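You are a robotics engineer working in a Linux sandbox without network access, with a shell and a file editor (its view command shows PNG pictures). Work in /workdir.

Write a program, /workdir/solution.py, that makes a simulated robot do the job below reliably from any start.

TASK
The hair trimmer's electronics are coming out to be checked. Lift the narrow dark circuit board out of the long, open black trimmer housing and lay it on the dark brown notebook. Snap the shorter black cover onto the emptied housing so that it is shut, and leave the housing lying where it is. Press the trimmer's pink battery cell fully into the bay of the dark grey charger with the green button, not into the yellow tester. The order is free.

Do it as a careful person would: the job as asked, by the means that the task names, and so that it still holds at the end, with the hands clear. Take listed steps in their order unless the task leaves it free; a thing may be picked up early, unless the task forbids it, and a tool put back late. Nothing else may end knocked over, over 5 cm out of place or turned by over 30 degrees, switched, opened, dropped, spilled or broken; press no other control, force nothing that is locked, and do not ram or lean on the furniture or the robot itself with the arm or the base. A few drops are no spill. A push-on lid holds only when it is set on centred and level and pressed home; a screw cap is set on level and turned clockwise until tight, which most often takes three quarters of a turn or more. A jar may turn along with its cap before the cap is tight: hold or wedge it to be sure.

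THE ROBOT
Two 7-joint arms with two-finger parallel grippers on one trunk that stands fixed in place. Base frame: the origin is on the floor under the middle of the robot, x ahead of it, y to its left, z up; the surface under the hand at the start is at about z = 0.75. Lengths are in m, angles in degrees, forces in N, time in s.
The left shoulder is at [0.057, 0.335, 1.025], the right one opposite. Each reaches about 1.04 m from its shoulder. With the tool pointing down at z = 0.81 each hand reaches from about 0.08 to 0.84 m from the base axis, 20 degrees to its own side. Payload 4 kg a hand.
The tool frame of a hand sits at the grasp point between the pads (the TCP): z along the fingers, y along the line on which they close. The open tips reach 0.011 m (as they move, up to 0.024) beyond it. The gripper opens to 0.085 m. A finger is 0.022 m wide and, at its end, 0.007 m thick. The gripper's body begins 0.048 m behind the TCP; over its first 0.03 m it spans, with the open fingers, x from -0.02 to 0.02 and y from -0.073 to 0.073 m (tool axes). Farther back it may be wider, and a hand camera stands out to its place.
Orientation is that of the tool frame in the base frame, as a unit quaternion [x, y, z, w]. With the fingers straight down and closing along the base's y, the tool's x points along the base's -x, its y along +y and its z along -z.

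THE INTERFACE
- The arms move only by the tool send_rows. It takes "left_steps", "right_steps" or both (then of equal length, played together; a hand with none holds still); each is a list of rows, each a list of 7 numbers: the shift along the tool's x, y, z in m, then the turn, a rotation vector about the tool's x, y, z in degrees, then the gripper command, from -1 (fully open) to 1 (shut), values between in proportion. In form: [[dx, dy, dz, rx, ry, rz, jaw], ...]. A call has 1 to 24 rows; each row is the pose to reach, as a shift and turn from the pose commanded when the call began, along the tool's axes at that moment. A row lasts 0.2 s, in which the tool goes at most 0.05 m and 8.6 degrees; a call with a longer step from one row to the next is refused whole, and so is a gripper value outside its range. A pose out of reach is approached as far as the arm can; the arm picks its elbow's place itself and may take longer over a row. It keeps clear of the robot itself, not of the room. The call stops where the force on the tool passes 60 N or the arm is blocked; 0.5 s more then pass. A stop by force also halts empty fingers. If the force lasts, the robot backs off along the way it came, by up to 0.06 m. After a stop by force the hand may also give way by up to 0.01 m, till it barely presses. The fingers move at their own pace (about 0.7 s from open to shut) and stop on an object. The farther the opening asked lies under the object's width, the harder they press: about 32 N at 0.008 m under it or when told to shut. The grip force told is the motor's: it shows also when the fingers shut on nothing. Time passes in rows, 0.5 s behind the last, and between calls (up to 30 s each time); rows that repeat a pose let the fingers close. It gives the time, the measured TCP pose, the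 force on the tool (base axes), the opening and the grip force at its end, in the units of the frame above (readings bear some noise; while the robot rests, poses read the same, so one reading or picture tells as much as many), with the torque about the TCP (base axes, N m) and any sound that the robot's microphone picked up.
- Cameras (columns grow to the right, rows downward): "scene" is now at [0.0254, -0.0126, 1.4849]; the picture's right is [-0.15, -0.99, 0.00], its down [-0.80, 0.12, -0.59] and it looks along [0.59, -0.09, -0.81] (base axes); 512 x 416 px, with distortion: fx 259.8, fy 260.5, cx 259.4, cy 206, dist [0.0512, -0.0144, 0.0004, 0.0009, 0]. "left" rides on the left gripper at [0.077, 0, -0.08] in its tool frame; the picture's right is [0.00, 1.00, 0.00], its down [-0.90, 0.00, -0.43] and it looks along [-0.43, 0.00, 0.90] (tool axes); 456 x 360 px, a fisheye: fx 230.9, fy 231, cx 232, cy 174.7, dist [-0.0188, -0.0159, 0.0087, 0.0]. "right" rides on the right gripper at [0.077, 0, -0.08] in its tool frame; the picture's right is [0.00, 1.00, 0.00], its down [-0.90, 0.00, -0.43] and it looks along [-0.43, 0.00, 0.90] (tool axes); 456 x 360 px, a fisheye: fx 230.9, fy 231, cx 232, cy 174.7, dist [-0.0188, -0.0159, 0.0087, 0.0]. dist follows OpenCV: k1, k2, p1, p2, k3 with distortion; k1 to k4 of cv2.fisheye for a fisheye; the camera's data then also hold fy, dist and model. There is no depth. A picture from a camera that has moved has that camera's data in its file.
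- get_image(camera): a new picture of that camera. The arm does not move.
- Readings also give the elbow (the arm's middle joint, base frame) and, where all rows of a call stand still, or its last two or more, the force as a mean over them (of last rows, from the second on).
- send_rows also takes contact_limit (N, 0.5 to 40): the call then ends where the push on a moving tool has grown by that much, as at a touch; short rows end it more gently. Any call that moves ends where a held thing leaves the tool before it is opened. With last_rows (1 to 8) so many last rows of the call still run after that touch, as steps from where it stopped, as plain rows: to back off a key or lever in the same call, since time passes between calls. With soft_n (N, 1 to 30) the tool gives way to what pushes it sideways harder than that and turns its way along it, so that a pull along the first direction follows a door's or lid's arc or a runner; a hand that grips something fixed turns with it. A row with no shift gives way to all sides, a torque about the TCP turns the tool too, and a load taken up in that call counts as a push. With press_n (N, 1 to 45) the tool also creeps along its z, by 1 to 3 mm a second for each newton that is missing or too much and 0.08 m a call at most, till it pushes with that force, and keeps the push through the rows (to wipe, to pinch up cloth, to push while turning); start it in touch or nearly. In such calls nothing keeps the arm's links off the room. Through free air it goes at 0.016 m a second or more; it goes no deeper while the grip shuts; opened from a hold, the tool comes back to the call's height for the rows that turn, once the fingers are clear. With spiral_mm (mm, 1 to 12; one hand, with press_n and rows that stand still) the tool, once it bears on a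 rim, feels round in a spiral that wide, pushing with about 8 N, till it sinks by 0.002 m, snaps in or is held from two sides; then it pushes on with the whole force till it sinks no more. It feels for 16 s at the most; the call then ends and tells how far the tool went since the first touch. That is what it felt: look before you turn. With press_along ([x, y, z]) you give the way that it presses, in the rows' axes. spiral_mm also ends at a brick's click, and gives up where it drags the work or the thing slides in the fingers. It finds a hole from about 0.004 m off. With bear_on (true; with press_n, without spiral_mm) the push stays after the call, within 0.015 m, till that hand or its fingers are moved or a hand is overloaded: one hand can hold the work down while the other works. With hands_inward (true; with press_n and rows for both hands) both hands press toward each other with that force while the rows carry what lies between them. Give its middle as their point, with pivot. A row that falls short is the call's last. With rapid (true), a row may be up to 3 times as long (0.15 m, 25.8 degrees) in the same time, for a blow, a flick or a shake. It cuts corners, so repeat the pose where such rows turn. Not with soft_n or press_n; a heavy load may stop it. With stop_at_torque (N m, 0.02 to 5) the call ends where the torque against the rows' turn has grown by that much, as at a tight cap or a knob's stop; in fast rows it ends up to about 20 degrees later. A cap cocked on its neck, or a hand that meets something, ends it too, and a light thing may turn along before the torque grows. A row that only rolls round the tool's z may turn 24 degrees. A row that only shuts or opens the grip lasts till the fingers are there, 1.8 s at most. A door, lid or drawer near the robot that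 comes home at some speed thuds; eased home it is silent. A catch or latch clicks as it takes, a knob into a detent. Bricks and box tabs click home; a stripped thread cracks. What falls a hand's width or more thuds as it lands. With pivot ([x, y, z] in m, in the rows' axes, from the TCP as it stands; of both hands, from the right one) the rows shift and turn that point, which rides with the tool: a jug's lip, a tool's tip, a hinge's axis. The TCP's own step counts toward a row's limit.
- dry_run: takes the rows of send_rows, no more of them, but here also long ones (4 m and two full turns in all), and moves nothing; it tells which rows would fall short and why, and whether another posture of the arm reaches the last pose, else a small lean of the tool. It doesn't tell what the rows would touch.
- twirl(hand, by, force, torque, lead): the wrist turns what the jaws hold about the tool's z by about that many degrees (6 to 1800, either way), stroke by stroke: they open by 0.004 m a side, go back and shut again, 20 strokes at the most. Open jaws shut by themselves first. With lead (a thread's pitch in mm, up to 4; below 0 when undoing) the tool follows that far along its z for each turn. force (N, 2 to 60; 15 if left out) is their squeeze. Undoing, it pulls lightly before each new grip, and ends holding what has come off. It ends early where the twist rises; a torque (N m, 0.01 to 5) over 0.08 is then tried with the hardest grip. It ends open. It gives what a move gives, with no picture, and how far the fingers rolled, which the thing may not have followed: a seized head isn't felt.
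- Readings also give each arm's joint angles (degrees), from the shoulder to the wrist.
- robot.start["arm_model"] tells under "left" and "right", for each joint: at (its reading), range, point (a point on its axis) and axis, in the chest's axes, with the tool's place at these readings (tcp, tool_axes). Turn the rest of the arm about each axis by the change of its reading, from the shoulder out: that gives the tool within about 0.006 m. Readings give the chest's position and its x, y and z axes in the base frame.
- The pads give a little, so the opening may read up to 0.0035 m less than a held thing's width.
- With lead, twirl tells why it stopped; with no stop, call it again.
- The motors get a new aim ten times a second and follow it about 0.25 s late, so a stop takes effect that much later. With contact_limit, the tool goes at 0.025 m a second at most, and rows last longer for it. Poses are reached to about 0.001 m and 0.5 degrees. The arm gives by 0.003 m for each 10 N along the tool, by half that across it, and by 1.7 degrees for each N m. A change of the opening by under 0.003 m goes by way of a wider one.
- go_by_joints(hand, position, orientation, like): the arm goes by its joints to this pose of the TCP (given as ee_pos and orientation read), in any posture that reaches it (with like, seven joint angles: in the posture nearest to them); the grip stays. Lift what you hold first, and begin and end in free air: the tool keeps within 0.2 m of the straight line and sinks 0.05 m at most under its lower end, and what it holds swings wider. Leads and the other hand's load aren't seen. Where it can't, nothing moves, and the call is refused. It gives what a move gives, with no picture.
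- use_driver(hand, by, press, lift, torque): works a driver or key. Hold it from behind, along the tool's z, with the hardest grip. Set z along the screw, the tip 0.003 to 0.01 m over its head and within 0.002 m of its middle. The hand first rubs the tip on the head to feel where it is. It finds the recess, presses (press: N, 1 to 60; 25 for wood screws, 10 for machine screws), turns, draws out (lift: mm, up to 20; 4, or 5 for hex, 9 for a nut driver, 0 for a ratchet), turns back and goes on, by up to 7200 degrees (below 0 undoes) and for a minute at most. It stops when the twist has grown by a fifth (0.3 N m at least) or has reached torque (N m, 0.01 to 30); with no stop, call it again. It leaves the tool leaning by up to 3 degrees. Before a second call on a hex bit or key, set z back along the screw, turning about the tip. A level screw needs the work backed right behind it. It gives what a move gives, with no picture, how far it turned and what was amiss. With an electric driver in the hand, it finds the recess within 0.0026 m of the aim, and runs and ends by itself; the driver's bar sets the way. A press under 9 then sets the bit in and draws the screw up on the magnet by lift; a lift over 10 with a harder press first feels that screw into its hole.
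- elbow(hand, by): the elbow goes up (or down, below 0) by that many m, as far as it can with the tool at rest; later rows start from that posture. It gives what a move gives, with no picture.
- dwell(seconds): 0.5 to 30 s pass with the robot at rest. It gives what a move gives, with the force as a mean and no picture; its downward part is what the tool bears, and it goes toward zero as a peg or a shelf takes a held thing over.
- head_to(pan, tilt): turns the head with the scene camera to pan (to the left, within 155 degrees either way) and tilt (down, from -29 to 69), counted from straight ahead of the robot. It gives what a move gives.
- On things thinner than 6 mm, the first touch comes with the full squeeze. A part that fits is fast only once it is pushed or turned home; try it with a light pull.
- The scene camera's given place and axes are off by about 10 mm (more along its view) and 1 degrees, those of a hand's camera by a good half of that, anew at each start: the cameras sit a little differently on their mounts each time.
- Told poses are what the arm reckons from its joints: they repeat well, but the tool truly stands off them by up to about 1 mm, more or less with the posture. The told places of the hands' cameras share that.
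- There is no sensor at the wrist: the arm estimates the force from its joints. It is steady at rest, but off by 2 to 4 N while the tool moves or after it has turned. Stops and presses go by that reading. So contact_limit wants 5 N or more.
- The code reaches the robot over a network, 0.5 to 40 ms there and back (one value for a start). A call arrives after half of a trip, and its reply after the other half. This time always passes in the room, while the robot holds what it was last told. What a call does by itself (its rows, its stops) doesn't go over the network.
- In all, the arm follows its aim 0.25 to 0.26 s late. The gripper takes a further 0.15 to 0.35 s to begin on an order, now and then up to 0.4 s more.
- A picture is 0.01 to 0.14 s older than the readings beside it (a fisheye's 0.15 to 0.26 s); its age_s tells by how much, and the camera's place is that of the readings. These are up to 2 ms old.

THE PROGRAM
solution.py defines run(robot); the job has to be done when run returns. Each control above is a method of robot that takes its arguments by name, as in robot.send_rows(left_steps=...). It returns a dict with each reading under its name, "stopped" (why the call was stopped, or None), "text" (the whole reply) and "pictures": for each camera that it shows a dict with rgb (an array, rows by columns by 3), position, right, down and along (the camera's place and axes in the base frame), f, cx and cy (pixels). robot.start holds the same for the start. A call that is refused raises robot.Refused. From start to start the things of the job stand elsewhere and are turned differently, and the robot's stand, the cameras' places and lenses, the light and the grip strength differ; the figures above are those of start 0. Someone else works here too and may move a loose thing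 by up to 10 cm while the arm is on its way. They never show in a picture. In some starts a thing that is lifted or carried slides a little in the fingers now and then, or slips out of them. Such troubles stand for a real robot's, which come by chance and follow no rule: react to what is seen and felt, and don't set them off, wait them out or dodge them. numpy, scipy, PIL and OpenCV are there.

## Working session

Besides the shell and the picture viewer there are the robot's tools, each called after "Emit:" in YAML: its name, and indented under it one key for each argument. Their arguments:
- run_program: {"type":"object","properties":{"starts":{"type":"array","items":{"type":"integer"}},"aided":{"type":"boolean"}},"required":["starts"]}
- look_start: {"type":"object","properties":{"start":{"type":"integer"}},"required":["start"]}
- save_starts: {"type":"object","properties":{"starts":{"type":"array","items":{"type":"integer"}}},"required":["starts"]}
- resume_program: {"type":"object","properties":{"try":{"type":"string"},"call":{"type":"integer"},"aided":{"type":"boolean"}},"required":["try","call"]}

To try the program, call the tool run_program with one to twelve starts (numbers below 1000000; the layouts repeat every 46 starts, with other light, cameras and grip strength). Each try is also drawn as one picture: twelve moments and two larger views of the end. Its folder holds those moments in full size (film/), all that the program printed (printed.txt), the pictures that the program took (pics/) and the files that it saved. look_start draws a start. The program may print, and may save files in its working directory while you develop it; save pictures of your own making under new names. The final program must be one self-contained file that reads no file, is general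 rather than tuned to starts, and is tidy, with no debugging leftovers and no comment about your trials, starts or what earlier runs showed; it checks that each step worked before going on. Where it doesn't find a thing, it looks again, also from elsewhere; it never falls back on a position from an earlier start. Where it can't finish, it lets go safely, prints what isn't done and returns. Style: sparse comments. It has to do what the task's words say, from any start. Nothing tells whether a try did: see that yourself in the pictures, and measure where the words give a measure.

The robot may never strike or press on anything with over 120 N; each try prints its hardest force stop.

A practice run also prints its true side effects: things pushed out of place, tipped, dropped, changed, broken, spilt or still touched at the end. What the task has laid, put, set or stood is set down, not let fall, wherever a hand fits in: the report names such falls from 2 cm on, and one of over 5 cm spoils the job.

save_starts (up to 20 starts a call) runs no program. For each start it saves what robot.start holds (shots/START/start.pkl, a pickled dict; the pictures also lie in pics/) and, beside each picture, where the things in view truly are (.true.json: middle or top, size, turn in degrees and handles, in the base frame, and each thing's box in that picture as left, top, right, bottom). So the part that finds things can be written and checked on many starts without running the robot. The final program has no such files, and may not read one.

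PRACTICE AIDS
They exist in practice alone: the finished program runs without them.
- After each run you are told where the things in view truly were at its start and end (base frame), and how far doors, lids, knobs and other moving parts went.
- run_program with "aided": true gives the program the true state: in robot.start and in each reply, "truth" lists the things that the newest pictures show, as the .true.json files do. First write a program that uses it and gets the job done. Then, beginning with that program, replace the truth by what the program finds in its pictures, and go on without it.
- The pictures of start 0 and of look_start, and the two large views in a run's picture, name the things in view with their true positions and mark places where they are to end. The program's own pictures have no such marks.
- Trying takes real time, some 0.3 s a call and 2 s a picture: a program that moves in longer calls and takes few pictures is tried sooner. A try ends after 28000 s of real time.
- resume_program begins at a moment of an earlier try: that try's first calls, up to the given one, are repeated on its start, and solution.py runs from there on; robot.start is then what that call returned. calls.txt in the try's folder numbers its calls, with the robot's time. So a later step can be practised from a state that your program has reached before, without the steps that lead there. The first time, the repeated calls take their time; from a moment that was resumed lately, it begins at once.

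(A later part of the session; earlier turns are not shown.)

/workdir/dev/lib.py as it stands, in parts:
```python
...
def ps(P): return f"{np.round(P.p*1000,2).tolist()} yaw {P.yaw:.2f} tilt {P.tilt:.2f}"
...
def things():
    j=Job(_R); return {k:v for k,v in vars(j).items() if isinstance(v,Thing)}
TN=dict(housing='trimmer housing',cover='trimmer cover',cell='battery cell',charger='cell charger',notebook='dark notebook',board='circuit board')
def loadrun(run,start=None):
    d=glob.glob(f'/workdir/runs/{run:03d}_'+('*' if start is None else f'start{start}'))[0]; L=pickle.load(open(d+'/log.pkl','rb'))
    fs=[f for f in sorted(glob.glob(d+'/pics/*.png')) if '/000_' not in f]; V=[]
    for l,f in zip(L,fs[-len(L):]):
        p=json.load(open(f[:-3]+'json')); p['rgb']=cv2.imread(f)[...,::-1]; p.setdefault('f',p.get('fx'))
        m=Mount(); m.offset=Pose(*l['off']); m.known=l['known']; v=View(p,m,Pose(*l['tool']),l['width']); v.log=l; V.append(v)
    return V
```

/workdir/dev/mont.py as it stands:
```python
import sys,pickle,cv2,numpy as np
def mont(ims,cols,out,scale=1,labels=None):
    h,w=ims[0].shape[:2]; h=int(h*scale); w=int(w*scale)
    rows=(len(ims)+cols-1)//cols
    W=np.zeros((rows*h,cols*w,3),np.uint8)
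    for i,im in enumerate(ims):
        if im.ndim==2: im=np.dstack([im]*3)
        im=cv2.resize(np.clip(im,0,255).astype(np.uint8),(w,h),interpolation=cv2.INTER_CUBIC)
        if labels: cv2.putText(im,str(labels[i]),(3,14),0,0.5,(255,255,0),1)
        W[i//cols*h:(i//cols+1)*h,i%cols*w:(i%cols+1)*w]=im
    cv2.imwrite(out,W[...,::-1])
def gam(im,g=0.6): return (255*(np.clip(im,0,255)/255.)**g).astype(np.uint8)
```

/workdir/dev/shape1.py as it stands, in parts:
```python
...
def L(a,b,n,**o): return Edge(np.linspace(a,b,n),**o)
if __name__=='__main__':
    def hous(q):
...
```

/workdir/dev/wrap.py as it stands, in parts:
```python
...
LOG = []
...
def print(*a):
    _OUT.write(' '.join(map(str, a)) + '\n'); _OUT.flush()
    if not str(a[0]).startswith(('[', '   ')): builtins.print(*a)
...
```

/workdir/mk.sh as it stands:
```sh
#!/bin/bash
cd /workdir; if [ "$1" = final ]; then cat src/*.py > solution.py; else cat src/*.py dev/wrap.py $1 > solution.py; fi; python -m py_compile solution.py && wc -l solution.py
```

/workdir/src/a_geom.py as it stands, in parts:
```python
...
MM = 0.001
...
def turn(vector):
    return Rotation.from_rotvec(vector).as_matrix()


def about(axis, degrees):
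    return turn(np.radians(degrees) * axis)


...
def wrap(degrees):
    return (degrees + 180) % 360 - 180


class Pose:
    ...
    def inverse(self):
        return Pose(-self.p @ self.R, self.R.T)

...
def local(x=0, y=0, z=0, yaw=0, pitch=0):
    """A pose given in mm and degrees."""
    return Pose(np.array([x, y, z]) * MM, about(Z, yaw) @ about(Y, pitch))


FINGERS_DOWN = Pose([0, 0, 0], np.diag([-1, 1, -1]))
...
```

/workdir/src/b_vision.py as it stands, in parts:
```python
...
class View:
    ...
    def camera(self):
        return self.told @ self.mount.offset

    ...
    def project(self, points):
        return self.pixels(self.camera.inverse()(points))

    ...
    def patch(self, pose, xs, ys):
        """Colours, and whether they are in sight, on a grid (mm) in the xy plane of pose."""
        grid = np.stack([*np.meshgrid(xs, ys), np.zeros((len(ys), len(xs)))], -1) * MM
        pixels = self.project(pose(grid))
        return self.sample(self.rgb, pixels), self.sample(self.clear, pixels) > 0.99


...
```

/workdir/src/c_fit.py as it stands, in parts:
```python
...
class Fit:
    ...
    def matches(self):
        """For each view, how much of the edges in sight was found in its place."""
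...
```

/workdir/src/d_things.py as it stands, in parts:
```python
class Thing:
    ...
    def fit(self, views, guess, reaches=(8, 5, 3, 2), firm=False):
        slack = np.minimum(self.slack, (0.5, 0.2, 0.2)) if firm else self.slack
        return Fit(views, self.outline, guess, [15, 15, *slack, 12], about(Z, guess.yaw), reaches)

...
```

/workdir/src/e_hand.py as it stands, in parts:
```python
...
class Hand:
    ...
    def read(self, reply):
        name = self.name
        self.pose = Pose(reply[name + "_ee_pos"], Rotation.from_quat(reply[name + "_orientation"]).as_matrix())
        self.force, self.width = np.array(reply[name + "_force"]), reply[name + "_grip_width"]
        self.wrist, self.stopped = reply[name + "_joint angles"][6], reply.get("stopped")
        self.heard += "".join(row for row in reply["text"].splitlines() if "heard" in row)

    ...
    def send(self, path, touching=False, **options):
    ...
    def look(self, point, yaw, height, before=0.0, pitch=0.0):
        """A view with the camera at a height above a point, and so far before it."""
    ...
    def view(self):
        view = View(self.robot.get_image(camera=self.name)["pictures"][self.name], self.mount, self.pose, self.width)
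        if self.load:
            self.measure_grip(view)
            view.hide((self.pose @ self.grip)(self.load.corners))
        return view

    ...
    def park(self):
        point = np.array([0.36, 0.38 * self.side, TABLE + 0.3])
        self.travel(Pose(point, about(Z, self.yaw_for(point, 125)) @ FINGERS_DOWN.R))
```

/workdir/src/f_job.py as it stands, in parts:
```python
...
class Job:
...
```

View /workdir/dev/a.png

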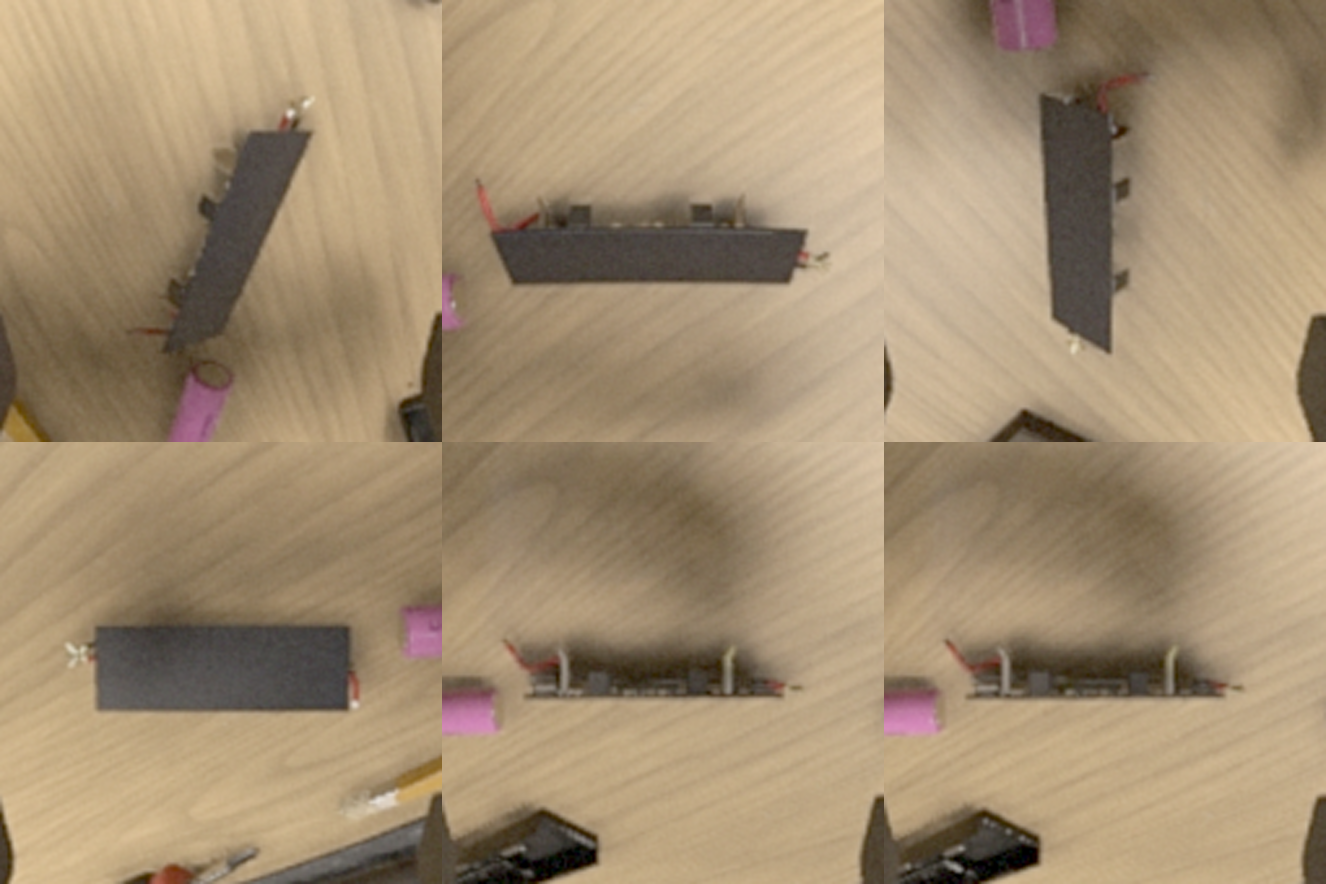

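```bash
cd /workdir/dev && grep -E "cell|charger" ../runs/018_start3/log.txt | cut -c1-170 | head -24; echo; grep -E "cell" ../runs/018_start6/log.txt | cut -c1-170 | head -8
```

```text
[168 v53] confirm charger True from (603.5 253.6 774.2) y-20.3 t0.4 -> (601.3 257.5 775.6) y-20.6 t1.5 [0.97, 0.67, 0.62]
[174 v55]    settle charger (602.0 257.4 773.8) y-20.6 t0.3 m[0.99, 0.97] sh0.36
[177 v56] confirm cell True from (447.4 -137.7 757.4) y52.5 t0.0 -> (452.7 -138.3 757.0) y53.0 t0.0 [1.0, 1.0, 0.41]
[187 v58] settle FAILED the cell does not look the same from all sides
Trying again: the cell does not look the same from all sides.
[191 v59] confirm charger True from (602.0 257.4 773.8) y-20.6 t0.3 -> (601.6 257.3 775.8) y-20.6 t1.4 [0.95, 0.95, 0.61]
[197 v61]    settle charger (601.7 257.3 774.0) y-20.7 t0.6 m[0.99, 0.96] sh0.29
[200 v62] confirm cell True from (452.7 -138.3 757.0) y53.0 t0.0 -> (452.6 -139.0 758.1) y52.8 t0.0 [1.0, 1.0, 1.0]
[210 v64]    settle cell (452.5 -139.0 756.7) y52.9 t0.1 m[1.0, 1.0] sh0.56
[212 v65]    settle cell (452.8 -139.2 756.9) y-127.1 t0.0 m[1.0, 1.0, 1.0] sh0.78
[216 v65] pick cell w0.014 j7 80.3
[220 v66]    grip cell (-1.1 -0.1 20.3) r[-0.1, -0.2, -180.0] m0.65 w0.0137
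[220 v66]    settle charger (601.8 257.8 774.2) y-20.6 t0.7 m[0.99, 0.96, 0.96] sh0.92
[222 v67]    grip cell (-1.1 -0.3 20.1) r[0.3, -0.2, -179.9] m0.61 w0.0137
[222 v67]    settle charger (601.7 258.0 774.3) y-20.6 t0.8 m[0.99, 0.96, 0.95, 0.96] sh0.78
[240 v68]    settle charger (602.4 258.6 774.2) y-20.7 t0.9 m[0.95] sh0.00
[265 v70]    settle charger (602.7 257.6 774.7) y-20.9 t1.0 m[0.96, 0.95] sh0.12
[265 v70]    settle cell (609.3 273.6 782.2) y-21.0 t1.1 m[1.0, 1.0] sh0.13
   misfit cell 0.5 0.8 (0.5 0.3 0.8) r[-0.0, -0.1, -0.1]

[218 v44] confirm cell True from (494.2 -10.7 759.5) y6.6 t0.2 -> (496.0 -10.2 759.0) y6.1 t0.1 [1.0, 1.0, 0.41]
[228 v46]    settle cell (496.6 -10.3 757.7) y5.9 t0.2 m[1.0, 1.0] sh0.14
[230 v47]    settle cell (496.7 -10.4 758.1) y-173.9 t0.5 m[1.0, 1.0, 1.0] sh0.19
[234 v47] pick cell w0.014 j7 121.6
[238 v48]    grip cell (1.1 0.1 21.4) r[-1.4, 0.1, -180.0] m0.94 w0.0127
[240 v49]    grip cell (1.6 0.2 21.8) r[1.9, -0.1, 179.9] m0.93 w0.0125
[288 v52]    settle cell (674.7 337.4 782.7) y-21.7 t0.1 m[1.0, 1.0] sh0.15
   misfit cell 0.3 0.6 (0.3 0.3 -0.5) r[0.0, -0.1, 0.1]
```

```bash
cd /workdir/dev && python - <<'E'
from lib import *
T=things(); C=T['cell']; ims=[]; lab=[]
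for (run,st,I,P) in ((18,3,(57,58,63,64),Pose([.4525,-.139,.7567],about(Z,52.9))),(18,6,(45,46),Pose([.4966,-.0103,.7577],about(Z,5.9))),(17,1,(37,38),Pose([.3266,.217,.7587],about(Z,45.6)))):
    V=loadrun(run,st)
    for i in I:
        v=V[i]; end=np.sign(P.inverse()(v.camera.p)[0]); g=np.linspace(-5,5,21)
        face=v.patch(P@local(end*21.4,pitch=90),g,g)[0].min(axis=2); r=np.hypot(*np.meshgrid(g,g))
        w=np.median(face[(r>3.5)&(r<5)])/v.brightness; w2=np.median(face[r<2])/v.brightness
        c=v.project(P.p[None])[0].astype(int)
        ims.append(gam(v.rgb[c[1]-45:c[1]+45,c[0]-45:c[0]+45],0.7)); lab.append(f's{st} v{i} e{end:.0f} {w:.2f} {w2:.2f}')
mont(ims,4,'a.png',3.5,lab)
E
```

```text
(no output)
```

View /workdir/dev/a.png

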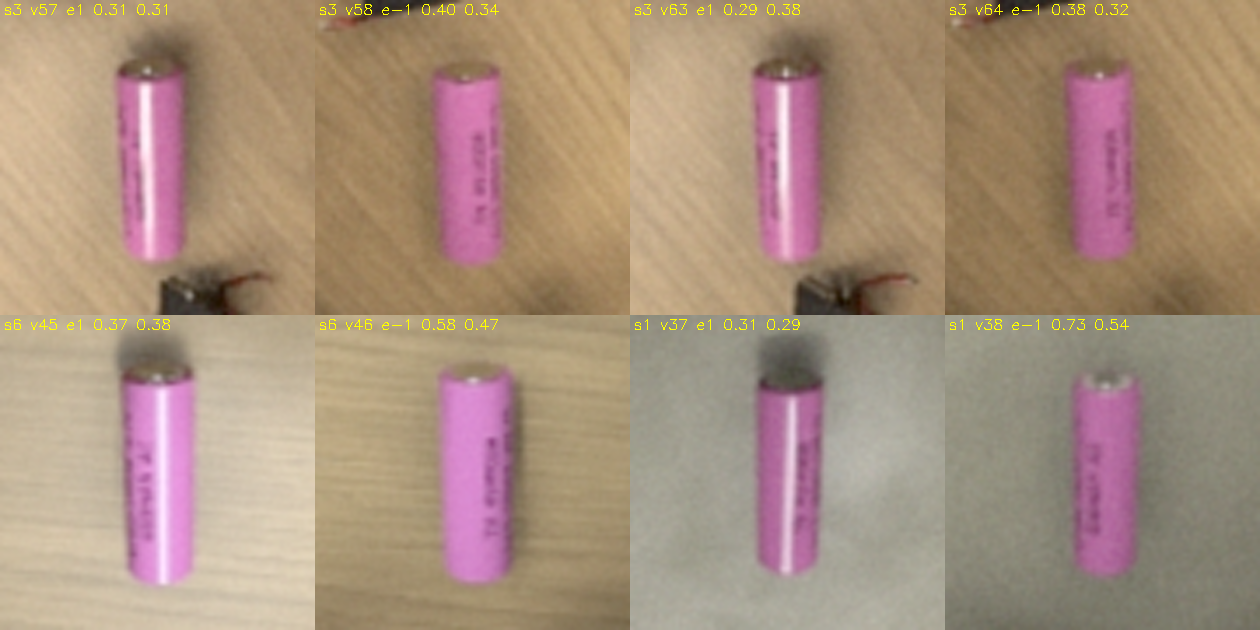

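```bash
cd /workdir/dev && cat > pol.py <<'E'
from lib import *
import re,os
def truth(st):
    T={}
    for f in glob.glob(f'/workdir/shots/{st%46}/pics/*.true.json'):
        for t in json.load(open(f))['things']: T[t['name']]=t
    return T
def cases(first=17):
    for d in sorted(glob.glob('/workdir/runs/*_start*')):
        run,st=map(int,re.findall(r'\d+',d))
        if run<first or not os.path.exists(d+'/log.txt'): continue
        m=re.search(r'v(\d+)\]    settle cell \((\S+) (\S+) (\S+)\) y(\S+) .* m\[[\d.]+, [\d.]+\]',open(d+'/log.txt').read())
        if not m: continue
        t=truth(st)['battery cell']; P=Pose(np.array(list(map(float,m.groups()[1:4])))*MM,about(Z,float(m[5])))
        if np.linalg.norm(P.p-t['centre'])>0.006: continue
        if abs(wrap(P.yaw-t['yaw']))>90: P=P@local(yaw=180)
        V=loadrun(run,st); vs=V[int(m[1])-1:int(m[1])+1]
        vs.sort(key=lambda v:-P.inverse()(v.camera.p)[0])
        yield st,P,vs
if __name__=='__main__':
    ims=[[],[]]; lab=[[],[]]
    for st,P,vs in list(cases())[:10]:
        for k,(v,end) in enumerate(zip(vs,(1,-1))):
            g=np.linspace(-10,10,81)
            rgb=v.patch(P@local(yaw=0 if end>0 else 180)@local(21.4,pitch=90),g,g)[0].transpose(1,0,2)
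            ims[k].append(gam(rgb/v.brightness*170,0.8)); lab[k].append(f's{st} {end}')
    mont(ims[0]+ims[1],len(ims[0]),'a.png',2,lab[0]+lab[1])
E
python pol.py
```

```text
(no output)
```

View /workdir/dev/a.png

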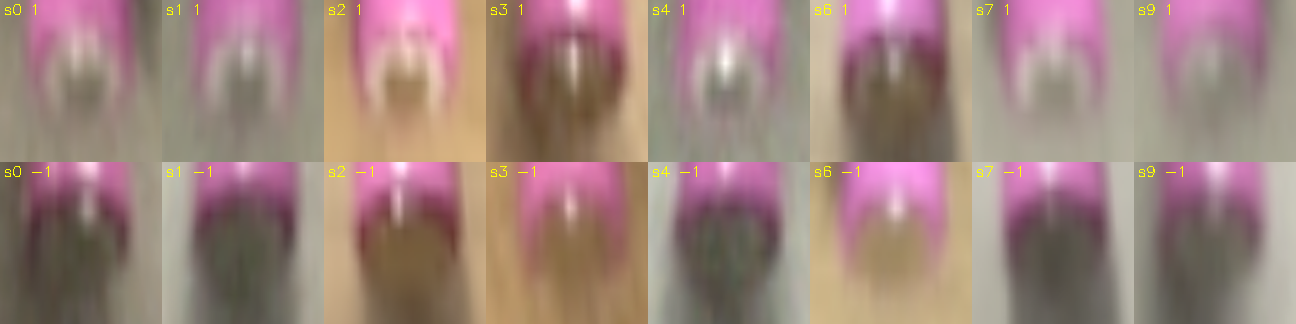

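```bash
cd /workdir/dev && cat > pol2.py <<'E'
from pol import *
for st,P,vs in cases():
    out=[]
    for v,end in zip(vs,(1,-1)):
        F=P@local(yaw=0 if end>0 else 180)@local(21.4,pitch=90)
        ys=np.arange(-7,7.1,0.5)
        rgb=v.patch(F,np.linspace(-0.5,2,4),ys)[0].mean(axis=1)
        ring=rgb[(abs(ys)>=3.5)&(abs(ys)<=4.5)].mean(0); mid=np.sort(rgb[abs(ys)<=2],axis=0)[:4].mean(0)
        out.append(f"{end:2d} ratio {np.round(ring/mid,2).tolist()} g {np.round(rgb[::2,1]).astype(int).tolist()}")
    print(st,*out,sep='\n   ')
E
python pol2.py
```

```text
0
    1 ratio [1.3700000047683716, 1.25, 1.4299999475479126] g [94, 88, 86, 103, 107, 93, 89, 86, 82, 85, 97, 109, 93, 85, 96]
   -1 ratio [1.2400000095367432, 1.149999976158142, 1.3200000524520874] g [41, 30, 39, 44, 46, 43, 44, 42, 45, 45, 52, 56, 46, 69, 94]
1
    1 ratio [1.4500000476837158, 1.340000033378601, 1.5099999904632568] g [94, 83, 88, 107, 108, 94, 79, 81, 81, 80, 95, 107, 97, 84, 91]
   -1 ratio [1.159999966621399, 1.0499999523162842, 1.1799999475479126] g [96, 62, 47, 43, 47, 48, 46, 45, 47, 47, 51, 53, 46, 55, 92]
2
    1 ratio [1.4500000476837158, 1.5, 1.9500000476837158] g [108, 90, 95, 124, 120, 87, 85, 89, 91, 95, 128, 139, 111, 100, 113]
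   -1 ratio [1.0199999809265137, 0.949999988079071, 1.0700000524520874] g [123, 83, 48, 56, 62, 62, 61, 59, 60, 61, 61, 59, 55, 46, 82]
3
    1 ratio [1.0800000429153442, 0.9900000095367432, 1.100000023841858] g [65, 45, 36, 46, 51, 46, 53, 64, 89, 59, 56, 58, 51, 48, 77]
   -1 ratio [1.0700000524520874, 0.949999988079071, 1.2000000476837158] g [99, 85, 71, 64, 67, 67, 66, 68, 69, 67, 66, 61, 60, 59, 63]
4
    1 ratio [1.3600000143051147, 1.2100000381469727, 1.3700000047683716] g [71, 67, 71, 89, 84, 67, 77, 78, 68, 71, 83, 79, 67, 67, 73]
   -1 ratio [1.1399999856948853, 1.0299999713897705, 1.100000023841858] g [67, 46, 38, 38, 41, 39, 38, 42, 44, 44, 47, 41, 35, 49, 82]
6
    1 ratio [1.1399999856948853, 1.0399999618530273, 1.1799999475479126] g [137, 84, 57, 76, 75, 66, 65, 83, 83, 74, 73, 64, 55, 50, 81]
   -1 ratio [1.1200000047683716, 1.0099999904632568, 1.25] g [122, 103, 89, 92, 95, 94, 93, 94, 94, 96, 98, 98, 97, 100, 116]
7
    1 ratio [1.2799999713897705, 1.1799999475479126, 1.3300000429153442] g [126, 108, 113, 139, 141, 124, 114, 113, 111, 113, 126, 126, 109, 106, 125]
   -1 ratio [1.2000000476837158, 1.059999942779541, 1.2000000476837158] g [158, 110, 65, 59, 64, 65, 60, 59, 60, 63, 68, 68, 64, 67, 108]
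9
    1 ratio [1.1200000047683716, 1.0199999809265137, 1.1200000047683716] g [116, 100, 96, 105, 109, 107, 106, 106, 98, 96, 95, 95, 88, 95, 112]
   -1 ratio [1.1299999952316284, 1.0700000524520874, 1.149999976158142] g [67, 53, 57, 64, 65, 63, 64, 65, 67, 72, 75, 72, 79, 108, 140]
```

```bash
cd /workdir && cat > dev/x3.py <<'E'
def run(robot):
    job = Job(robot); h = job.left; job.right.park()
    t = [t for t in robot.start['truth'] if t['name'] == 'battery cell'][0]
    P = np.array(t['centre'])
    try:
        for back in (0, 180):
            for height, before, pitch in ((.125, .11, 0), (.105, .10, -15), (.085, .095, -25)):
                h.look(P, t['yaw'] + back, height, before, pitch); print(h.pose.p, h.pose.tilt)
    finally: pickle.dump(LOG, open('log.pkl', 'wb'))
E
./mk.sh dev/x3.py; python - <<'E'
import sys; sys.path.insert(0,'/workdir/dev')
from lib import *
for p in (-25,0,25):
    R=FINGERS_DOWN.R@about(Y,p); print(p,(R@Hand.CAMERA).round(3))
E
```

```text
995 solution.py
-25 [-0.104  0.     0.04 ]
0 [-0.077  0.     0.08 ]
25 [-0.036  0.     0.105]
```

Emit:
run_program:
  starts: [6]
  aided: true

```text
start 6: the program ran to its end; ended at 31 s after 24 calls; force stops 0; side effects: none; picture: runs/020_start6/film.png
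truly, at the start (base frame, m): circuit board middle [0.42, 0.072, 0.76], turned 90.0 degrees; dark notebook middle [0.339, -0.199, 0.755], turned 107.0 degrees; trimmer housing middle [0.42, 0.051, 0.757], turned 90.0 degrees; battery cell middle [0.497, -0.01, 0.757], turned 7.0 degrees; cell charger bay top [0.675, 0.336, 0.774], turned -22.0 degrees; contact cleaner nozzle middle [0.634, -0.316, 0.964], slid to -0.0 (shut 0.0, open 0.003); notebook cover middle [0.339, -0.199, 0.761], turned to -0.0 degrees (shut 0.0, open 178.0); flux brush middle [0.568, -0.053, 0.754], turned -92.0 degrees; trimmer cover middle [0.37, 0.201, 0.758], turned 90.0 degrees; stubby screwdriver middle [0.568, -0.21, 0.766], turned 95.0 degrees; contact cleaner can middle [0.634, -0.308, 0.853], turned 90.0 degrees; computer mouse middle [0.635, -0.15, 0.772], turned 174.0 degrees; flux tin lid middle [0.634, -0.048, 0.768], turned 90.0 degrees; flux tin middle [0.634, -0.048, 0.761], turned 90.0 degrees; cell charger middle [0.669, 0.32, 0.768], turned -22.0 degrees; brass wool pot middle [0.634, 0.032, 0.766], turned 90.0 degrees
truly, at the end (base frame, m): circuit board middle [0.42, 0.072, 0.76], turned 90.0 degrees; dark notebook middle [0.339, -0.199, 0.755], turned 107.0 degrees; trimmer housing middle [0.42, 0.051, 0.757], turned 90.0 degrees; battery cell middle [0.497, -0.01, 0.757], turned 7.0 degrees; cell charger bay top [0.675, 0.336, 0.774], turned -22.0 degrees; motor spring clip middle [0.434, 0.006, 0.758], slid to -0.0006 (shut -0.001, open 0.001); flux brush middle [0.568, -0.053, 0.754], turned -92.0 degrees; circuit board spring contact middle [0.417, 0.053, 0.759], slid to -0.0006 (shut -0.001, open 0.002); flux tin lid middle [0.634, -0.048, 0.768], turned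 90.0 degrees; flux tin middle [0.634, -0.048, 0.761], turned 90.0 degrees; brass wool pot middle [0.634, 0.032, 0.766], turned 90.0 degrees; computer mouse middle [0.635, -0.15, 0.772], turned 174.0 degrees; cordless soldering iron middle [0.704, 0.0, 0.784], turned 90.0 degrees; soldering iron stand middle [0.704, -0.028, 0.77], turned 90.0 degrees; trimmer power button middle [0.369, 0.172, 0.761], slid to -0.0 (shut 0.0, open 0.001); stubby screwdriver middle [0.568, -0.21, 0.766], turned 95.0 degrees
truly, parts that move: contact cleaner nozzle slides from 0 (shut) to 3 (open) mm: -0 at the start, -0 to -0 on the way, -0 at the end; notebook cover turns from 0 (shut) to 178 (open) degrees: -0 at the start, -0 to -0 on the way, -0 at the end; motor spring clip slides from -1 (shut) to 1 (open) mm: -0.6 at the start, -0.6 to -0.6 on the way, -0.6 at the end; circuit board button slides from 0 (shut) to 0 (open) mm: -0 at the start, -0 to -0 on the way, -0 at the end; circuit board spring contact slides from -1 (shut) to 2 (open) mm: -0.6 at the start, -0.6 to -0.6 on the way, -0.6 at the end; trimmer power button slides from 0 (shut) to 1 (open) mm: -0 at the start, -0 to -0 on the way, -0 at the end
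```

```bash
cd /workdir/dev && python - <<'E'
from lib import *
V=loadrun(20); ims=[]
for v in V:
    c=v.project(np.array([[.497,-.01,.757]]))[0].astype(int)
    ims.append(gam(v.rgb[c[1]-55:c[1]+35,c[0]-45:c[0]+45],0.7))
mont(ims,3,'a.png',3.6)
E
```

```text
(no output)
```

View /workdir/dev/a.png

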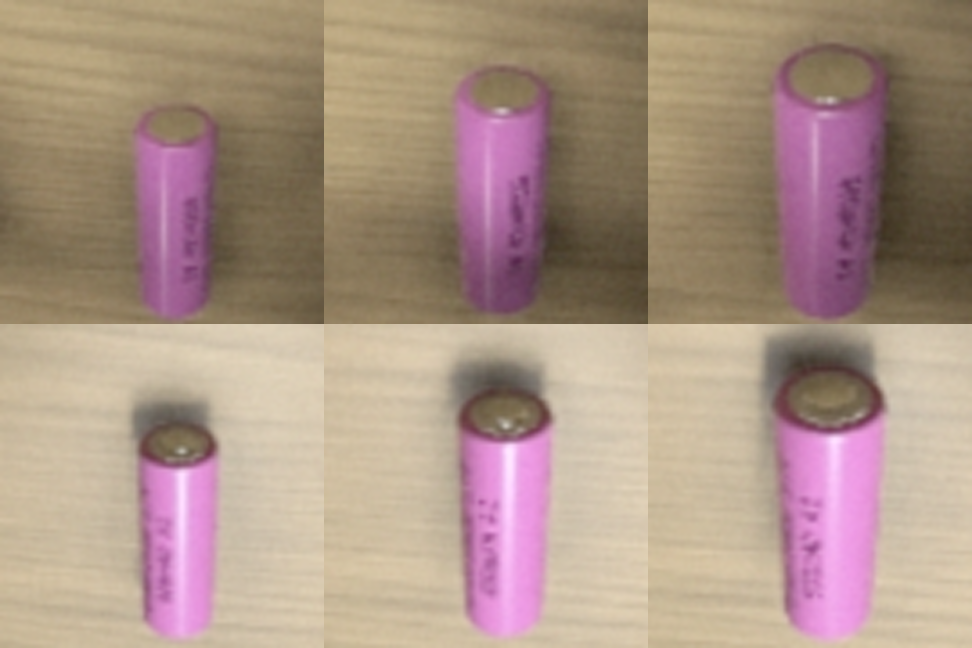

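```bash
cd /workdir/dev && cat > pol2.py <<'E'
from pol import *
def rough(v,P):
    end=np.sign(P.inverse()(v.camera.p)[0])
    downs,ys=np.arange(-2,2.1,0.5),np.arange(-4,4.1,0.5)
    face=v.patch(P@local(end*21.4,pitch=90),downs,ys)[0][...,1]
    face=cv2.GaussianBlur(face,(0,0),0.8)
    return np.std(face-face.mean(axis=0),axis=0).mean()/v.brightness
if __name__=='__main__':
  for st,P,vs in cases(): print(st,[round(float(rough(v,P))*100,1) for v in vs])
  C=things()['cell']
  for v in loadrun(20):
    P=C.fit([v],Pose([.497,-.01,.757],about(Z,7)),(12,8,5,3,2)).pose; print(round(float(rough(v,P))*100,1),end=' ')
E
python pol2.py
```

```text
0 [5.3, 3.3]
1 [7.3, 2.0]
2 [12.2, 1.3]
3 [10.0, 2.1]
4 [8.8, 2.6]
6 [5.9, 2.0]
7 [6.5, 1.9]
9 [5.0, 2.6]
1.5 1.1 1.2 7.6 6.7 3.5 
```

```bash
cd /workdir/dev && grep "calibrate left" ../runs/018_start3/log.txt; python - <<'E'
from lib import *
V=loadrun(18,3); C=things()['cell']
P=Pose([.4527,-.1383,.757],about(Z,53))
for reaches in ((12,),(12,8),(12,8,5),(12,8,5,3,2),(8,5,3,2)):
    f=C.fit(V[57:59],P,reaches); print(reaches,ps(f.pose),f.matches.round(2),(f.shifts*1000).round(2).tolist(),round(f.swell,2))
for i in (57,58):
    f=C.fit([V[i]],P,(12,8,5,3,2),firm=True); print(ps(f.pose),f.matches)
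E
```

```text
[162 v51] calibrate left (4.5 -1.8 -2.4) r[0.2, 0.2, 0.9] housing (370.7 -49.0 749.3) y89.9 t0.0 m[0.97, 0.8, 0.84, 0.93, 0.9, 0.95] sh0.36 sw-0.14
(12,) [452.5, -138.6, 757.01] yaw 53.98 tilt 0.01 [0.31 0.35] [[-0.37, 0.32, -0.0], [0.37, -0.32, 0.0]] 0.03
(12, 8) [452.54, -138.64, 757.24] yaw 55.20 tilt 0.00 [0.38 0.41] [[-0.38, 0.33, -0.0], [0.38, -0.33, 0.0]] 0.06
(12, 8, 5) [452.54, -138.65, 757.36] yaw 56.36 tilt 0.01 [0.4  0.49] [[-0.3, 0.27, 0.0], [0.3, -0.27, -0.0]] 0.06
(12, 8, 5, 3, 2) [452.5, -138.57, 757.35] yaw 57.26 tilt 0.07 [0.41 0.44] [[-0.16, 0.15, -0.0], [0.16, -0.15, 0.0]] 0.03
(8, 5, 3, 2) [452.58, -138.63, 757.37] yaw 57.22 tilt 0.08 [0.39 0.47] [[-0.17, 0.16, 0.0], [0.17, -0.16, 0.0]] 0.04
[451.04, -137.56, 756.97] yaw 52.80 tilt 0.02 [1.]
[453.73, -139.69, 757.18] yaw 52.96 tilt 0.09 [1.]
```

```bash
cd /workdir/dev && python - <<'E'
from lib import *
V=loadrun(18,3); C=things()['cell']
P=Pose([.4527,-.1383,.757],about(Z,53))
for i in (56,62,57,63,58,64,65):
    f=C.fit([V[i]],P,(12,8,5,3,2),firm=True); print(i,ps(f.pose),f.matches,'tool',ps(V[i].tool))
E
sed -n 176,190p ../runs/018_start3/calls.txt | tr '\n' ';'; ls ../runs/018_start3/pics | tail -30 | head -4; cat ../runs/018_start3/pics/$(ls ../runs/018_start3/pics | grep json | tail -12 | head -1)
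```

```text
56 [452.74, -138.33, 757.02] yaw 52.97 tilt 0.01 [1.] tool [483.8, -147.3, 857.5] yaw -15.63 tilt 0.26
62 [452.79, -139.1, 757.22] yaw 52.84 tilt 0.01 [1.] tool [488.6, -148.4, 856.8] yaw -14.93 tilt 0.16
57 [451.04, -137.56, 756.97] yaw 52.80 tilt 0.02 [1.] tool [452.8, -138.0, 827.2] yaw -127.02 tilt 0.16
63 [451.95, -138.23, 757.09] yaw 53.10 tilt 0.07 [1.] tool [452.7, -138.7, 827.8] yaw -126.92 tilt 0.16
58 [453.73, -139.69, 757.18] yaw 52.96 tilt 0.09 [1.] tool [452.8, -138.2, 827.0] yaw 52.98 tilt 0.11
64 [452.92, -139.7, 756.97] yaw 52.85 tilt 0.01 [1.] tool [451.8, -139.2, 827.9] yaw 52.87 tilt 0.16
65 [453.55, -139.56, 757.13] yaw 52.76 tilt 0.07 [1.] tool [452.5, -138.9, 809.2] yaw 52.87 tilt 0.23
176 337.7 s send_rows;177 342.2 s send_rows;178 346.1 s send_rows;179 347.2 s send_rows;180 347.2 s get_image;181 348.3 s send_rows;182 352.8 s send_rows;183 354.8 s send_rows;184 355.9 s send_rows;185 355.9 s get_image;186 357.1 s send_rows;187 358.4 s send_rows;188 362.5 s send_rows;189 362.5 s get_image;190 367.9 s send_rows;208_left.json
208_left.png
214_left.json
214_left.png
{"position": [0.5656, 0.2401, 0.9851], "right": [-0.4547, 0.8906, -0.0017], "down": [0.8045, 0.4116, 0.4284], "along": [0.3822, 0.1934, -0.9037], "f": 230.9, "cx": 232.0, "cy": 174.7, "fy": 231.0, "dist": [-0.0188, -0.0159, 0.0087, 0.0], "model": "fisheye", "age_s": 0.238}
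```

```bash
cd /workdir && cat > dev/x3.py <<'E'
def run(robot):
    job = Job(robot); h = job.left; job.right.park(); C = job.cell
    h.mount.offset = Pose(np.array([4.5, -1.8, -2.4]) * MM, turn(np.radians([0.2, 0.2, 0.9]))); h.mount.known = True
    P = Pose([.4527, -.1383, .757], about(Z, 53))
    for back in (180, 0, 180, 0):
        v = h.look(P.p, 53 + back, 0.14, 0.095); out = []
        for k in range(3):
            f = C.fit([v], P, (12, 8, 5, 3, 2), firm=True)
            out.append(f"{(f.pose.p[:2]*1000).round(2)} cam {(v.told.p*1000).round(1)} {v.told.R[:,2].round(4)}")
            h.send([h.aim], touching=True); v = h.view()
        print('v', back, *out, sep='\n')
E
./mk.sh dev/x3.py
```

```text
997 solution.py
```

Emit:
run_program:
  starts: [3]
  aided: true

```text
start 3: the program crashed; ended at 16 s after 12 calls; force stops 0; side effects: none; picture: runs/021_start3/film.png
truly, at the start (base frame, m): circuit board middle [0.37, -0.028, 0.76], turned 90.0 degrees; dark notebook middle [0.407, -0.339, 0.755], turned -168.0 degrees; trimmer housing middle [0.37, -0.049, 0.757], turned 90.0 degrees; battery cell middle [0.453, -0.139, 0.757], turned 54.0 degrees; cell charger bay top [0.608, 0.273, 0.774], turned -19.0 degrees; contact cleaner nozzle middle [0.584, -0.416, 0.964], slid to -0.0 (shut 0.0, open 0.003); contact cleaner can middle [0.584, -0.408, 0.853], turned 90.0 degrees; stubby screwdriver middle [0.518, -0.31, 0.766], turned 95.0 degrees; computer mouse middle [0.585, -0.25, 0.772], turned 174.0 degrees; notebook cover middle [0.407, -0.339, 0.761], turned to -0.0 degrees (shut 0.0, open 178.0); flux tin lid middle [0.584, -0.148, 0.768], turned 90.0 degrees; flux brush middle [0.518, -0.153, 0.754], turned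 -92.0 degrees; clear tape roll middle [0.582, -0.348, 0.762], turned 90.0 degrees; trimmer cover middle [0.32, 0.101, 0.758], turned 90.0 degrees; flux tin middle [0.584, -0.148, 0.761], turned 90.0 degrees; trimmer power button middle [0.319, 0.072, 0.761], slid to -0.0 (shut 0.0, open 0.001)
truly, at the end (base frame, m): circuit board middle [0.37, -0.028, 0.76], turned 90.0 degrees; dark notebook middle [0.407, -0.339, 0.755], turned -168.0 degrees; trimmer housing middle [0.37, -0.049, 0.757], turned 90.0 degrees; battery cell middle [0.453, -0.139, 0.757], turned 54.0 degrees; cell charger bay top [0.608, 0.273, 0.774], turned -19.0 degrees; flux brush middle [0.518, -0.153, 0.754], turned -92.0 degrees; flux tin lid middle [0.584, -0.148, 0.768], turned 90.0 degrees; circuit board spring contact middle [0.367, -0.047, 0.759], slid to -0.0006 (shut -0.001, open 0.002); flux tin middle [0.584, -0.148, 0.761], turned 90.0 degrees; brass wool pot middle [0.584, -0.068, 0.766], turned 90.0 degrees; computer mouse middle [0.585, -0.25, 0.772], turned 174.0 degrees; soldering iron button middle [0.654, -0.118, 0.794], slid to -0.0 (shut 0.0, open 0.001); cordless soldering iron middle [0.654, -0.1, 0.784], turned 90.0 degrees; soldering iron stand middle [0.654, -0.128, 0.77], turned 90.0 degrees; stubby screwdriver middle [0.518, -0.31, 0.766], turned 95.0 degrees; notebook cover middle [0.407, -0.339, 0.761], turned to -0.0 degrees (shut 0.0, open 178.0)
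truly, parts that move: contact cleaner nozzle slides from 0 (shut) to 3 (open) mm: -0 at the start, -0 to -0 on the way, -0 at the end; notebook cover turns from 0 (shut) to 178 (open) degrees: -0 at the start, -0 to -0 on the way, -0 at the end; trimmer power button slides from 0 (shut) to 1 (open) mm: -0 at the start, -0 to -0 on the way, -0 at the end; circuit board spring contact slides from -1 (shut) to 2 (open) mm: -0.6 at the start, -0.6 to -0.6 on the way, -0.6 at the end; soldering iron button slides from 0 (shut) to 1 (open) mm: -0 at the start, -0 to -0 on the way, -0 at the end
Traceback (most recent call last):
  File "solution.py", line 997, in run
    print('v', back, *out, sep='\n')
    ~~~~~^^^^^^^^^^^^^^^^^^^^^^^^^^^
TypeError: print() got an unexpected keyword argument 'sep'
```

```bash
cd /workdir && sed -i "s/print('v', back, \*out, sep='\\\\n')/print('v', back, '\\\\n'.join(out))/" dev/x3.py && tail -1 dev/x3.py && ./mk.sh dev/x3.py
```

```text
        print('v', back, '\n'.join(out))
997 solution.py
```

Emit:
run_program:
  starts: [3]
  aided: true

```text
start 3: the program ran to its end; ended at 48 s after 45 calls; force stops 0; side effects: none; picture: runs/022_start3/film.png
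truly, at the start (base frame, m): circuit board middle [0.37, -0.028, 0.76], turned 90.0 degrees; dark notebook middle [0.407, -0.339, 0.755], turned -168.0 degrees; trimmer housing middle [0.37, -0.049, 0.757], turned 90.0 degrees; battery cell middle [0.453, -0.139, 0.757], turned 54.0 degrees; cell charger bay top [0.608, 0.273, 0.774], turned -19.0 degrees; contact cleaner nozzle middle [0.584, -0.416, 0.964], slid to -0.0 (shut 0.0, open 0.003); contact cleaner can middle [0.584, -0.408, 0.853], turned 90.0 degrees; stubby screwdriver middle [0.518, -0.31, 0.766], turned 95.0 degrees; computer mouse middle [0.585, -0.25, 0.772], turned 174.0 degrees; notebook cover middle [0.407, -0.339, 0.761], turned to -0.0 degrees (shut 0.0, open 178.0); flux tin lid middle [0.584, -0.148, 0.768], turned 90.0 degrees; flux brush middle [0.518, -0.153, 0.754], turned -92.0 degrees; clear tape roll middle [0.582, -0.348, 0.762], turned 90.0 degrees; trimmer cover middle [0.32, 0.101, 0.758], turned 90.0 degrees; flux tin middle [0.584, -0.148, 0.761], turned 90.0 degrees; trimmer power button middle [0.319, 0.072, 0.761], slid to -0.0 (shut 0.0, open 0.001)
truly, at the end (base frame, m): circuit board middle [0.37, -0.028, 0.76], turned 90.0 degrees; dark notebook middle [0.407, -0.339, 0.755], turned -168.0 degrees; trimmer housing middle [0.37, -0.049, 0.757], turned 90.0 degrees; battery cell middle [0.453, -0.139, 0.757], turned 54.0 degrees; cell charger bay top [0.608, 0.273, 0.774], turned -19.0 degrees; flux brush middle [0.518, -0.153, 0.754], turned -92.0 degrees; motor spring clip middle [0.384, -0.094, 0.758], slid to -0.0006 (shut -0.001, open 0.001); circuit board spring contact middle [0.367, -0.047, 0.759], slid to -0.0006 (shut -0.001, open 0.002); flux tin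 lid middle [0.584, -0.148, 0.768], turned 90.0 degrees; flux tin middle [0.584, -0.148, 0.761], turned 90.0 degrees; brass wool pot middle [0.584, -0.068, 0.766], turned 90.0 degrees; computer mouse middle [0.585, -0.25, 0.772], turned 174.0 degrees; stubby screwdriver middle [0.518, -0.31, 0.766], turned 95.0 degrees; notebook cover middle [0.407, -0.339, 0.761], turned to -0.0 degrees (shut 0.0, open 178.0); cordless soldering iron middle [0.654, -0.1, 0.784], turned 90.0 degrees; soldering iron stand middle [0.654, -0.128, 0.77], turned 90.0 degrees
truly, parts that move: contact cleaner nozzle slides from 0 (shut) to 3 (open) mm: -0 at the start, -0 to -0 on the way, -0 at the end; notebook cover turns from 0 (shut) to 178 (open) degrees: -0 at the start, -0 to -0 on the way, -0 at the end; trimmer power button slides from 0 (shut) to 1 (open) mm: -0 at the start, -0 to -0 on the way, -0 at the end; circuit board spring contact slides from -1 (shut) to 2 (open) mm: -0.6 at the start, -0.6 to -0.6 on the way, -0.6 at the end; soldering iron button slides from 0 (shut) to 1 (open) mm: -0 at the start, -0 to -0 on the way, -0 at the end; motor spring clip slides from -1 (shut) to 1 (open) mm: -0.6 at the start, -0.6 to -0.6 on the way, -0.6 at the end
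v 180 [ 451.17 -137.84] cam [508.7 -62.3 897.6] [-0.2621 -0.3466 -0.9007]
[ 451.39 -138.45] cam [508.9 -62.3 897.9] [-0.2614 -0.3468 -0.9008]
[ 451.43 -138.27] cam [508.9 -62.3 898. ] [-0.2615 -0.3468 -0.9008]
v 0 [ 453.36 -139.92] cam [ 394.1 -213.6  897.3] [ 0.2605  0.3436 -0.9023]
[ 453.45 -140.17] cam [ 394.3 -213.7  897.8] [ 0.2609  0.3427 -0.9025]
[ 453.49 -140.12] cam [ 394.3 -213.7  897.8] [ 0.2609  0.3427 -0.9025]
v 180 [ 451.59 -137.86] cam [509.7 -62.4 897.5] [-0.257  -0.343  -0.9035]
[ 451.7  -138.12] cam [509.7 -62.4 897.9] [-0.2566 -0.3436 -0.9034]
[ 451.74 -138.07] cam [509.7 -62.4 897.8] [-0.2567 -0.3436 -0.9034]
v 0 [ 453.05 -139.62] cam [ 394.9 -213.8  897. ] [ 0.2588  0.346  -0.9019]
[ 453.53 -140.07] cam [ 394.9 -213.9  897.7] [ 0.2592  0.345  -0.9021]
[ 453.34 -140.11] cam [ 394.8 -213.9  897.6] [ 0.2591  0.345  -0.9021]
```

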